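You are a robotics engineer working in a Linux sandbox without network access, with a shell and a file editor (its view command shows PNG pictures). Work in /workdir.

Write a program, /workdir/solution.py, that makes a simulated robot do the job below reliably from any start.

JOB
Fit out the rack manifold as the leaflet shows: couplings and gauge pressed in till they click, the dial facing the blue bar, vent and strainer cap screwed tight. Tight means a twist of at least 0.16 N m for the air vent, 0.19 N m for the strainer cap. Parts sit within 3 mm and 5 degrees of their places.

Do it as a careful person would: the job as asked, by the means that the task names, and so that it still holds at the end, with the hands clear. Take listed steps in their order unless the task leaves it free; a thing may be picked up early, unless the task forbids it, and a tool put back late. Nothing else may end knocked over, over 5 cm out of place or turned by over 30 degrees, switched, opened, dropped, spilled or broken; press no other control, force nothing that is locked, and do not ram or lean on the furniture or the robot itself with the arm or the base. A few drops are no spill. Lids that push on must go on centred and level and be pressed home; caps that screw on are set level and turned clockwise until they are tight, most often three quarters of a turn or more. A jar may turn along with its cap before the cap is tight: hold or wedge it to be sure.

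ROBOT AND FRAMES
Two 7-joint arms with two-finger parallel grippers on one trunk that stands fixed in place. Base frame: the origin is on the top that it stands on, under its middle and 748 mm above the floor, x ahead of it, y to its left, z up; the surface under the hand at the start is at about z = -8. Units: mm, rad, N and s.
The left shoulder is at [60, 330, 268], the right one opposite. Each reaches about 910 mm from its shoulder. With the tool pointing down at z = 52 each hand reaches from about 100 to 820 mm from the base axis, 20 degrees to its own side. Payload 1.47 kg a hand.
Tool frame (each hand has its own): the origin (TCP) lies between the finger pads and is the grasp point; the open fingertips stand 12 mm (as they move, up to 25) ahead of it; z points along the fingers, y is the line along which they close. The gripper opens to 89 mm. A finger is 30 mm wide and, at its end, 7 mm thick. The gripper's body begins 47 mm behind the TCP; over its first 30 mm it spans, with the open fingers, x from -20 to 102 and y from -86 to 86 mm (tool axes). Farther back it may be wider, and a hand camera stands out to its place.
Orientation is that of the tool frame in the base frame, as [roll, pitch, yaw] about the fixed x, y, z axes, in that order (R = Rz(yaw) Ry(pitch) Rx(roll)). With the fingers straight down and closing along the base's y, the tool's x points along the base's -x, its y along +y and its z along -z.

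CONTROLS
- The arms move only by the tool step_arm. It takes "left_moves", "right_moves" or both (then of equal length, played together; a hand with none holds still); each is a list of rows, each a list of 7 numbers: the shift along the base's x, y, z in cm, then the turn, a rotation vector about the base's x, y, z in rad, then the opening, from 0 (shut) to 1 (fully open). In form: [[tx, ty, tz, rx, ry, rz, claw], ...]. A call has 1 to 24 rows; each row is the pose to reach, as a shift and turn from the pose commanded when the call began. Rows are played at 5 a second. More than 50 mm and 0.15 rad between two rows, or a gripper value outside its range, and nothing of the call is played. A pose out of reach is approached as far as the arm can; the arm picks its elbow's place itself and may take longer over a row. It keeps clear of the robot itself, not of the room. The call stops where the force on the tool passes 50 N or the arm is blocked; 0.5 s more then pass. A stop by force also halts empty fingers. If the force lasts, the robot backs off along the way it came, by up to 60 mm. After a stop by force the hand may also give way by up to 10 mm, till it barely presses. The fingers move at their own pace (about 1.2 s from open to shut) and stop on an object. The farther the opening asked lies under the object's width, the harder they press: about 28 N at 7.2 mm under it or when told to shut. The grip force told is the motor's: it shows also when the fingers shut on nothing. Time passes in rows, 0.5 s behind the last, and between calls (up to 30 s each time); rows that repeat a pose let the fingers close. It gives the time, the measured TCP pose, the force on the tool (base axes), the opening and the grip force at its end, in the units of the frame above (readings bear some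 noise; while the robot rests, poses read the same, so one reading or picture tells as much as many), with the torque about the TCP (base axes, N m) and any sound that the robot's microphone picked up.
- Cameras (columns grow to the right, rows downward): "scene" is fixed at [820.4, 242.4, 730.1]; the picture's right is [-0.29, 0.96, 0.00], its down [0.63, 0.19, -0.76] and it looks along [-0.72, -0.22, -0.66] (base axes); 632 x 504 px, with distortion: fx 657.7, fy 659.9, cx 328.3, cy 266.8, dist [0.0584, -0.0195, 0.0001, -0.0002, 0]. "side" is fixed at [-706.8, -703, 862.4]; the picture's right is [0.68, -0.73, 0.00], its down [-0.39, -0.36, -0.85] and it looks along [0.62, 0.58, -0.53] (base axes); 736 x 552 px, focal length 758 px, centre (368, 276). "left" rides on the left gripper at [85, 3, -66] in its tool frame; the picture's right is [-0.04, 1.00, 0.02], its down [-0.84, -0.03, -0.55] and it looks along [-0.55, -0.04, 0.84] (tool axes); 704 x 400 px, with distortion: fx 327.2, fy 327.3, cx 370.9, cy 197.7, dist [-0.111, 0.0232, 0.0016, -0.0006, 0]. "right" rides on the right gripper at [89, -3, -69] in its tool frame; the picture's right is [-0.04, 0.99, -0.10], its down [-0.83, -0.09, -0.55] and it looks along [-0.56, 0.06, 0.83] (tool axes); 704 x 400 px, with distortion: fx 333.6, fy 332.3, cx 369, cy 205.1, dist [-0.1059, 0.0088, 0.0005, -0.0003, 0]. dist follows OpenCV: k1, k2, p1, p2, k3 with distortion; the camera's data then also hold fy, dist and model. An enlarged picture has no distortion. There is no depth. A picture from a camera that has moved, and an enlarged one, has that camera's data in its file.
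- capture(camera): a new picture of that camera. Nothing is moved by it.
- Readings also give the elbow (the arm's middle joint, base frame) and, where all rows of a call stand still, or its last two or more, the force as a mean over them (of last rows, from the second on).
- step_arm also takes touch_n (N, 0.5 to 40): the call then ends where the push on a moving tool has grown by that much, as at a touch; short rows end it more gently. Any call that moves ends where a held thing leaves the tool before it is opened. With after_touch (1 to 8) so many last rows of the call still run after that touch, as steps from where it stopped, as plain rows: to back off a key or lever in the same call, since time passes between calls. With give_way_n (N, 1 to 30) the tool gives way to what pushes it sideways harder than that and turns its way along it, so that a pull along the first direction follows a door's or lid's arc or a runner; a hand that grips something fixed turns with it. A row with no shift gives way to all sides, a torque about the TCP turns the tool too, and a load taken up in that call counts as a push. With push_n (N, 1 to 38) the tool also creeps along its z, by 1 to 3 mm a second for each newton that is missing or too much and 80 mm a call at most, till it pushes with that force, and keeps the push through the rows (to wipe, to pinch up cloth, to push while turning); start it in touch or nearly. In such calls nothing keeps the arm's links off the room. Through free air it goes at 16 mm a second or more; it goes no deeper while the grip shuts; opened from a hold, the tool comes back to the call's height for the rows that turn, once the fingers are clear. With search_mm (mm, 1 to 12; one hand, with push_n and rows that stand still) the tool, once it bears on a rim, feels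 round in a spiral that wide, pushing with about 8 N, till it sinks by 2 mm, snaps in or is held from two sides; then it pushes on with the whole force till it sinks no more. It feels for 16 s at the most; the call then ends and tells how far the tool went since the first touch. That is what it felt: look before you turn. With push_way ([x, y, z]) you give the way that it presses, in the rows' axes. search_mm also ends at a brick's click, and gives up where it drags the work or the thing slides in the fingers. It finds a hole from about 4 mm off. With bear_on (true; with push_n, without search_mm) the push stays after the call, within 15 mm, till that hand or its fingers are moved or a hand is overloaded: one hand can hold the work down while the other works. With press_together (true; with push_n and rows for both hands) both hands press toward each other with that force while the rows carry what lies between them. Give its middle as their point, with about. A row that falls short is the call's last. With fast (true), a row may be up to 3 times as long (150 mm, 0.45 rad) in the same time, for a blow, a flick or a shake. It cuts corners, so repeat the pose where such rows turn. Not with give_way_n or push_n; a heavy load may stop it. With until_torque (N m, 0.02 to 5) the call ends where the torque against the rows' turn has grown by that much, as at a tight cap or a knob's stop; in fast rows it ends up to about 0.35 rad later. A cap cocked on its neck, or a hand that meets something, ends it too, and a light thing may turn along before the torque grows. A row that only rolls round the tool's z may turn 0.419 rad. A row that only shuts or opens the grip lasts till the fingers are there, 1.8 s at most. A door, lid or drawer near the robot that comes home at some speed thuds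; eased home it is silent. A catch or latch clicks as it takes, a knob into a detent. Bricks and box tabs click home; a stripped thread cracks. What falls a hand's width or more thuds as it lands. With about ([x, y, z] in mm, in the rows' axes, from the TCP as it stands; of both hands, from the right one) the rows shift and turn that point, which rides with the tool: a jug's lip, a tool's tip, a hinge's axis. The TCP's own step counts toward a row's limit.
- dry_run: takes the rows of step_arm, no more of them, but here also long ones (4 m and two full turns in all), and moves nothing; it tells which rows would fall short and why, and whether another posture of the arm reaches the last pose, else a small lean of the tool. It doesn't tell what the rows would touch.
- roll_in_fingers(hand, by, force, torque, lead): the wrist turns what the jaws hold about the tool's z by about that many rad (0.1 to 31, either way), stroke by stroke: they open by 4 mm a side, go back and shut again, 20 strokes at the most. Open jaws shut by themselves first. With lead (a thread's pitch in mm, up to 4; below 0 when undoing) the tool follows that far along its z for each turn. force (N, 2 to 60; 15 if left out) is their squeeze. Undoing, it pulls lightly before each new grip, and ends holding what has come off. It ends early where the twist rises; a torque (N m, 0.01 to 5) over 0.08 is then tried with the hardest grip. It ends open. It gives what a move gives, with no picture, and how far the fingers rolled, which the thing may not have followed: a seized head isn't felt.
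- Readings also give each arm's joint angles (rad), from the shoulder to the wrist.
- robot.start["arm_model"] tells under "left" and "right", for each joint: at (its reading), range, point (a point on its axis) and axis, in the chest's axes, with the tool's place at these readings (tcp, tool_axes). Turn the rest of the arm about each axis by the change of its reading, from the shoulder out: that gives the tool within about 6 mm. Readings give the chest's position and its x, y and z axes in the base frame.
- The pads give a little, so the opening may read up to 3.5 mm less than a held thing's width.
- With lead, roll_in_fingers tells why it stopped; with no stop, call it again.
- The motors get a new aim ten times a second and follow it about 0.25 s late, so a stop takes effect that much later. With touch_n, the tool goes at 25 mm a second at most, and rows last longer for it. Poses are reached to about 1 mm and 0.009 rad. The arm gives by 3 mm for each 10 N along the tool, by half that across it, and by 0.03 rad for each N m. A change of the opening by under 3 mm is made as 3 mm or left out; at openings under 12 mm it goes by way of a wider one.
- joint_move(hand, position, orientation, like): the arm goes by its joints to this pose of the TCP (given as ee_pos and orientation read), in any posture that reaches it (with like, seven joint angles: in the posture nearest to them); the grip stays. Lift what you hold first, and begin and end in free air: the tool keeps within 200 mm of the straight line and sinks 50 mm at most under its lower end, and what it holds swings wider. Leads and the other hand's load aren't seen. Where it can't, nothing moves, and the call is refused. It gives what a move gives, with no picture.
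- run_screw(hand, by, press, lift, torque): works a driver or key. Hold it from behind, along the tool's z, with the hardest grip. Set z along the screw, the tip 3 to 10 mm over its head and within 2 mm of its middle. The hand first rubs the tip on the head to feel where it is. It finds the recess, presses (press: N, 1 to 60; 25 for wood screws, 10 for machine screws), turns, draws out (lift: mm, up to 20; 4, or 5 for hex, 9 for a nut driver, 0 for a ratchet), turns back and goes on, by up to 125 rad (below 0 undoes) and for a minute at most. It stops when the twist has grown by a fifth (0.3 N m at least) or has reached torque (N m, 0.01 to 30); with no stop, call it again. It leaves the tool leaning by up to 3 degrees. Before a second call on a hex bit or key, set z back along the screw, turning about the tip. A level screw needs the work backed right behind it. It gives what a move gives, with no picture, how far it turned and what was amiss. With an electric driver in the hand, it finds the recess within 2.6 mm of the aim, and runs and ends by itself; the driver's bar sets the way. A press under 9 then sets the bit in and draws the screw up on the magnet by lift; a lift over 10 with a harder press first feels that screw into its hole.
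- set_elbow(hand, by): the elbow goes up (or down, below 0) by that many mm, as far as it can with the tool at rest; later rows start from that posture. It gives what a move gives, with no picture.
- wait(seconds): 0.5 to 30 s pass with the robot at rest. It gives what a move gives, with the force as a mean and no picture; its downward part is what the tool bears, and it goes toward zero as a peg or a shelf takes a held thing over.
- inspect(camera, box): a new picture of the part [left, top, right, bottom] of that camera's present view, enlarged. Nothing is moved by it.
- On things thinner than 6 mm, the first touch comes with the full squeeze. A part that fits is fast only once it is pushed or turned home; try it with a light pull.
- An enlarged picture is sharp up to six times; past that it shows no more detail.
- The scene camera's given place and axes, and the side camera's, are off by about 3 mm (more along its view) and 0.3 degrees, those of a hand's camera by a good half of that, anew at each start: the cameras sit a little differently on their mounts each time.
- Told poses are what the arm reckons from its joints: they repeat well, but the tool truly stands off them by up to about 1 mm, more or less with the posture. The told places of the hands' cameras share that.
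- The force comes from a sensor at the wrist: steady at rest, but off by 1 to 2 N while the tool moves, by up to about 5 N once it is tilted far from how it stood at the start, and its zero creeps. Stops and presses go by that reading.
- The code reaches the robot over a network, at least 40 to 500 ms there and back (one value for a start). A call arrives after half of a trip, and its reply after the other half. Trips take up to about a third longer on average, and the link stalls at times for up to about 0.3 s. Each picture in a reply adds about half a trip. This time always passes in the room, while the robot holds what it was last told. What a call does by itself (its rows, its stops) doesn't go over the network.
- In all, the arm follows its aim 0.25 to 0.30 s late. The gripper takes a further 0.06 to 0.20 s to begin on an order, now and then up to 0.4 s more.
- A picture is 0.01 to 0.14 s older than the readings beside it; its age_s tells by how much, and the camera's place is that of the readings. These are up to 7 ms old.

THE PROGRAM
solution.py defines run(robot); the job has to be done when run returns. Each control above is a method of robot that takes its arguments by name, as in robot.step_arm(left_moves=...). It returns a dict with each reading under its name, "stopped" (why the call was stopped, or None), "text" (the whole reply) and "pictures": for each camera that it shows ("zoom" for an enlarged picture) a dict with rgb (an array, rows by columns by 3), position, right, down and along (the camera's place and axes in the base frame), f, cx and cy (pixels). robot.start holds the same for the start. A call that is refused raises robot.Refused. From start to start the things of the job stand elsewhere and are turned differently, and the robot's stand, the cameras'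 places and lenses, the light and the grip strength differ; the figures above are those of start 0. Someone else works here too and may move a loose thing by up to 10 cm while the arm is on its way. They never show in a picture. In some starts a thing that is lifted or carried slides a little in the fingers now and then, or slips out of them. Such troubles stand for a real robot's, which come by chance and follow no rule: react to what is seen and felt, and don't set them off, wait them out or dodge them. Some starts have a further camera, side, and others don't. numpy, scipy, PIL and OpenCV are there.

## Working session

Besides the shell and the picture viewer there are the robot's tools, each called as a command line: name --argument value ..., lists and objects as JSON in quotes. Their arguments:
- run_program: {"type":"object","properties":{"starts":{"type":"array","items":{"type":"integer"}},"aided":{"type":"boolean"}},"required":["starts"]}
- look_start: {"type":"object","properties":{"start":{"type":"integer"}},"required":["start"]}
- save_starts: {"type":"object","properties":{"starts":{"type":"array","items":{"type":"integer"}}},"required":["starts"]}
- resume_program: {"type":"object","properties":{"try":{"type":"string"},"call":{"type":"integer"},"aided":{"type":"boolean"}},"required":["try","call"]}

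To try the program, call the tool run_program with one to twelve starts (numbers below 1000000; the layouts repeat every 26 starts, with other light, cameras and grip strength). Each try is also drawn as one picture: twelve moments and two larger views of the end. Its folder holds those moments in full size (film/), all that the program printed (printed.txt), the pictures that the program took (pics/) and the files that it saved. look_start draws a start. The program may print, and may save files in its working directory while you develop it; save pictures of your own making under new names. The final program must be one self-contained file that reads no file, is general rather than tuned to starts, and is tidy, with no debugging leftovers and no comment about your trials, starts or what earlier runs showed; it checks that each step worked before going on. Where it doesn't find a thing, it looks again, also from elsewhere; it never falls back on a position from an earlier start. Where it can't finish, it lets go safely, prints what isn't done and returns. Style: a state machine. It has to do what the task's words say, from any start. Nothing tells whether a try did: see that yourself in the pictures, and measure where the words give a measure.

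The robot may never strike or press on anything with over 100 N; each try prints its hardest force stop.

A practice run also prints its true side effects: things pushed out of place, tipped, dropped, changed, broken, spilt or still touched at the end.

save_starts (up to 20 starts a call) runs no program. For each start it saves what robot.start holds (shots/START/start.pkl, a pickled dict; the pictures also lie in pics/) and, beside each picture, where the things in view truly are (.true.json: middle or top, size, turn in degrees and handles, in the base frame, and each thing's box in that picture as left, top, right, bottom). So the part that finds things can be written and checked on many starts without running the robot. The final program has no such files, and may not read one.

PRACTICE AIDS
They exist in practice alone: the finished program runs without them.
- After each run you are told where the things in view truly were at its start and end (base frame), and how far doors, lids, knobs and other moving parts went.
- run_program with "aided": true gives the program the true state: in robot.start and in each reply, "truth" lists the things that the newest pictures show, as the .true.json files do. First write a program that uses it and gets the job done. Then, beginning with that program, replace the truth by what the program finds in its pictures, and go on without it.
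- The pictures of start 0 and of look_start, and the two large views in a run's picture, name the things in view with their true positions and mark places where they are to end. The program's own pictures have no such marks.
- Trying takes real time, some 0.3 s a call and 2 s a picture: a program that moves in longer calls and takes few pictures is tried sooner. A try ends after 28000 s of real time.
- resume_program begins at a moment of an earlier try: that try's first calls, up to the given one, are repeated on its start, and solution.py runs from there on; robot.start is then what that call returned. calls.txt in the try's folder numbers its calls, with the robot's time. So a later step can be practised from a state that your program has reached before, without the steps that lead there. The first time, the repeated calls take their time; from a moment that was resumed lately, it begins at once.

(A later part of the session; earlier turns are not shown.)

View /workdir/runs/064_start40025/film.png

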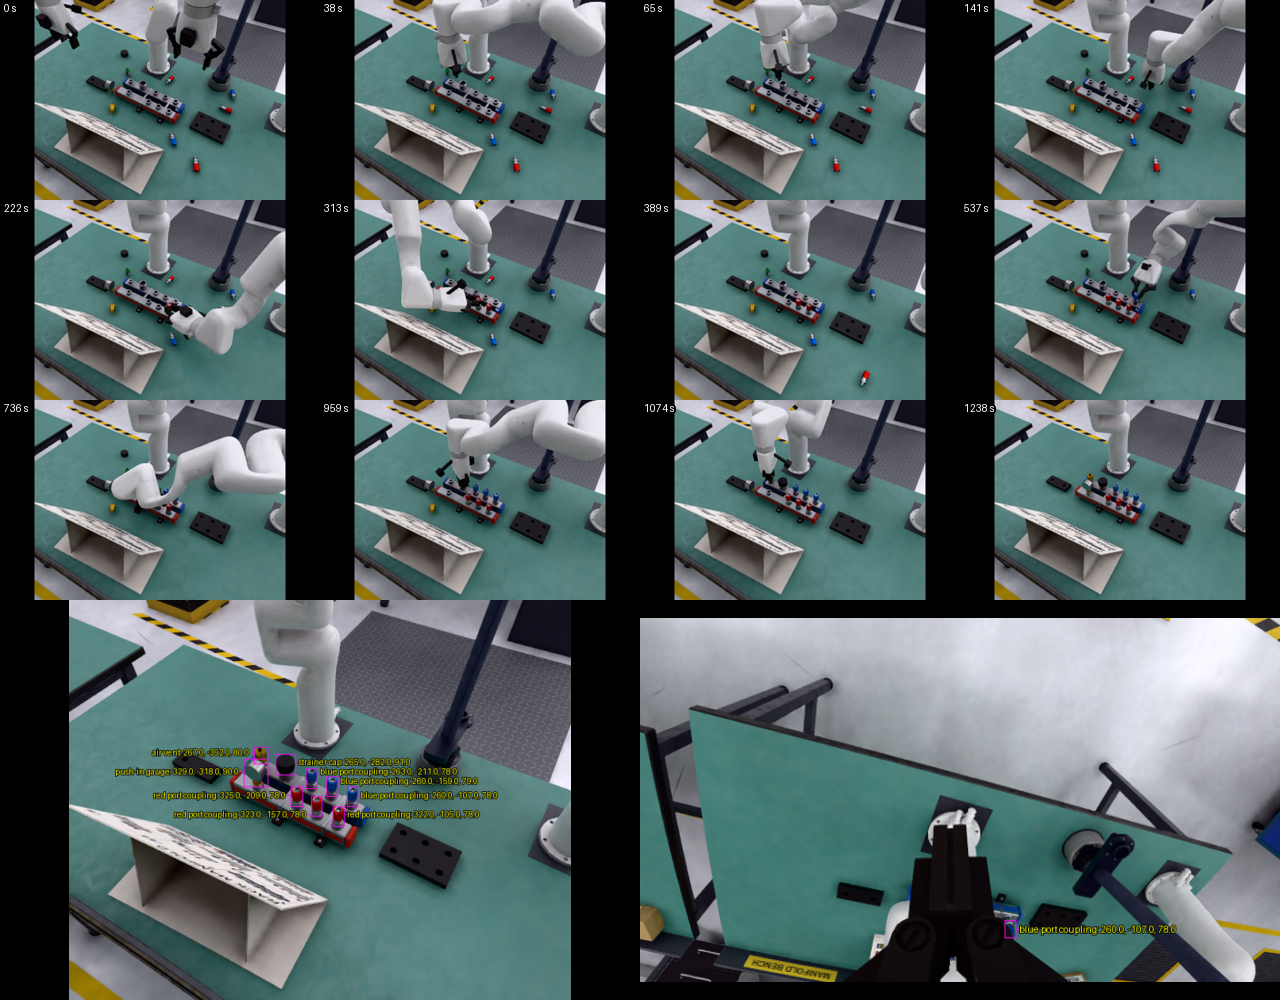

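```bash
cd /workdir && for d in runs/06[234]_*; do cmp -s $d/solution.py solution.py || echo "differs $d"; done; echo checked; grep -nE "open\(|pickle|truth|imwrite|np\.save|np\.load|DBG|import os" solution.py | head
```

```text
checked
```

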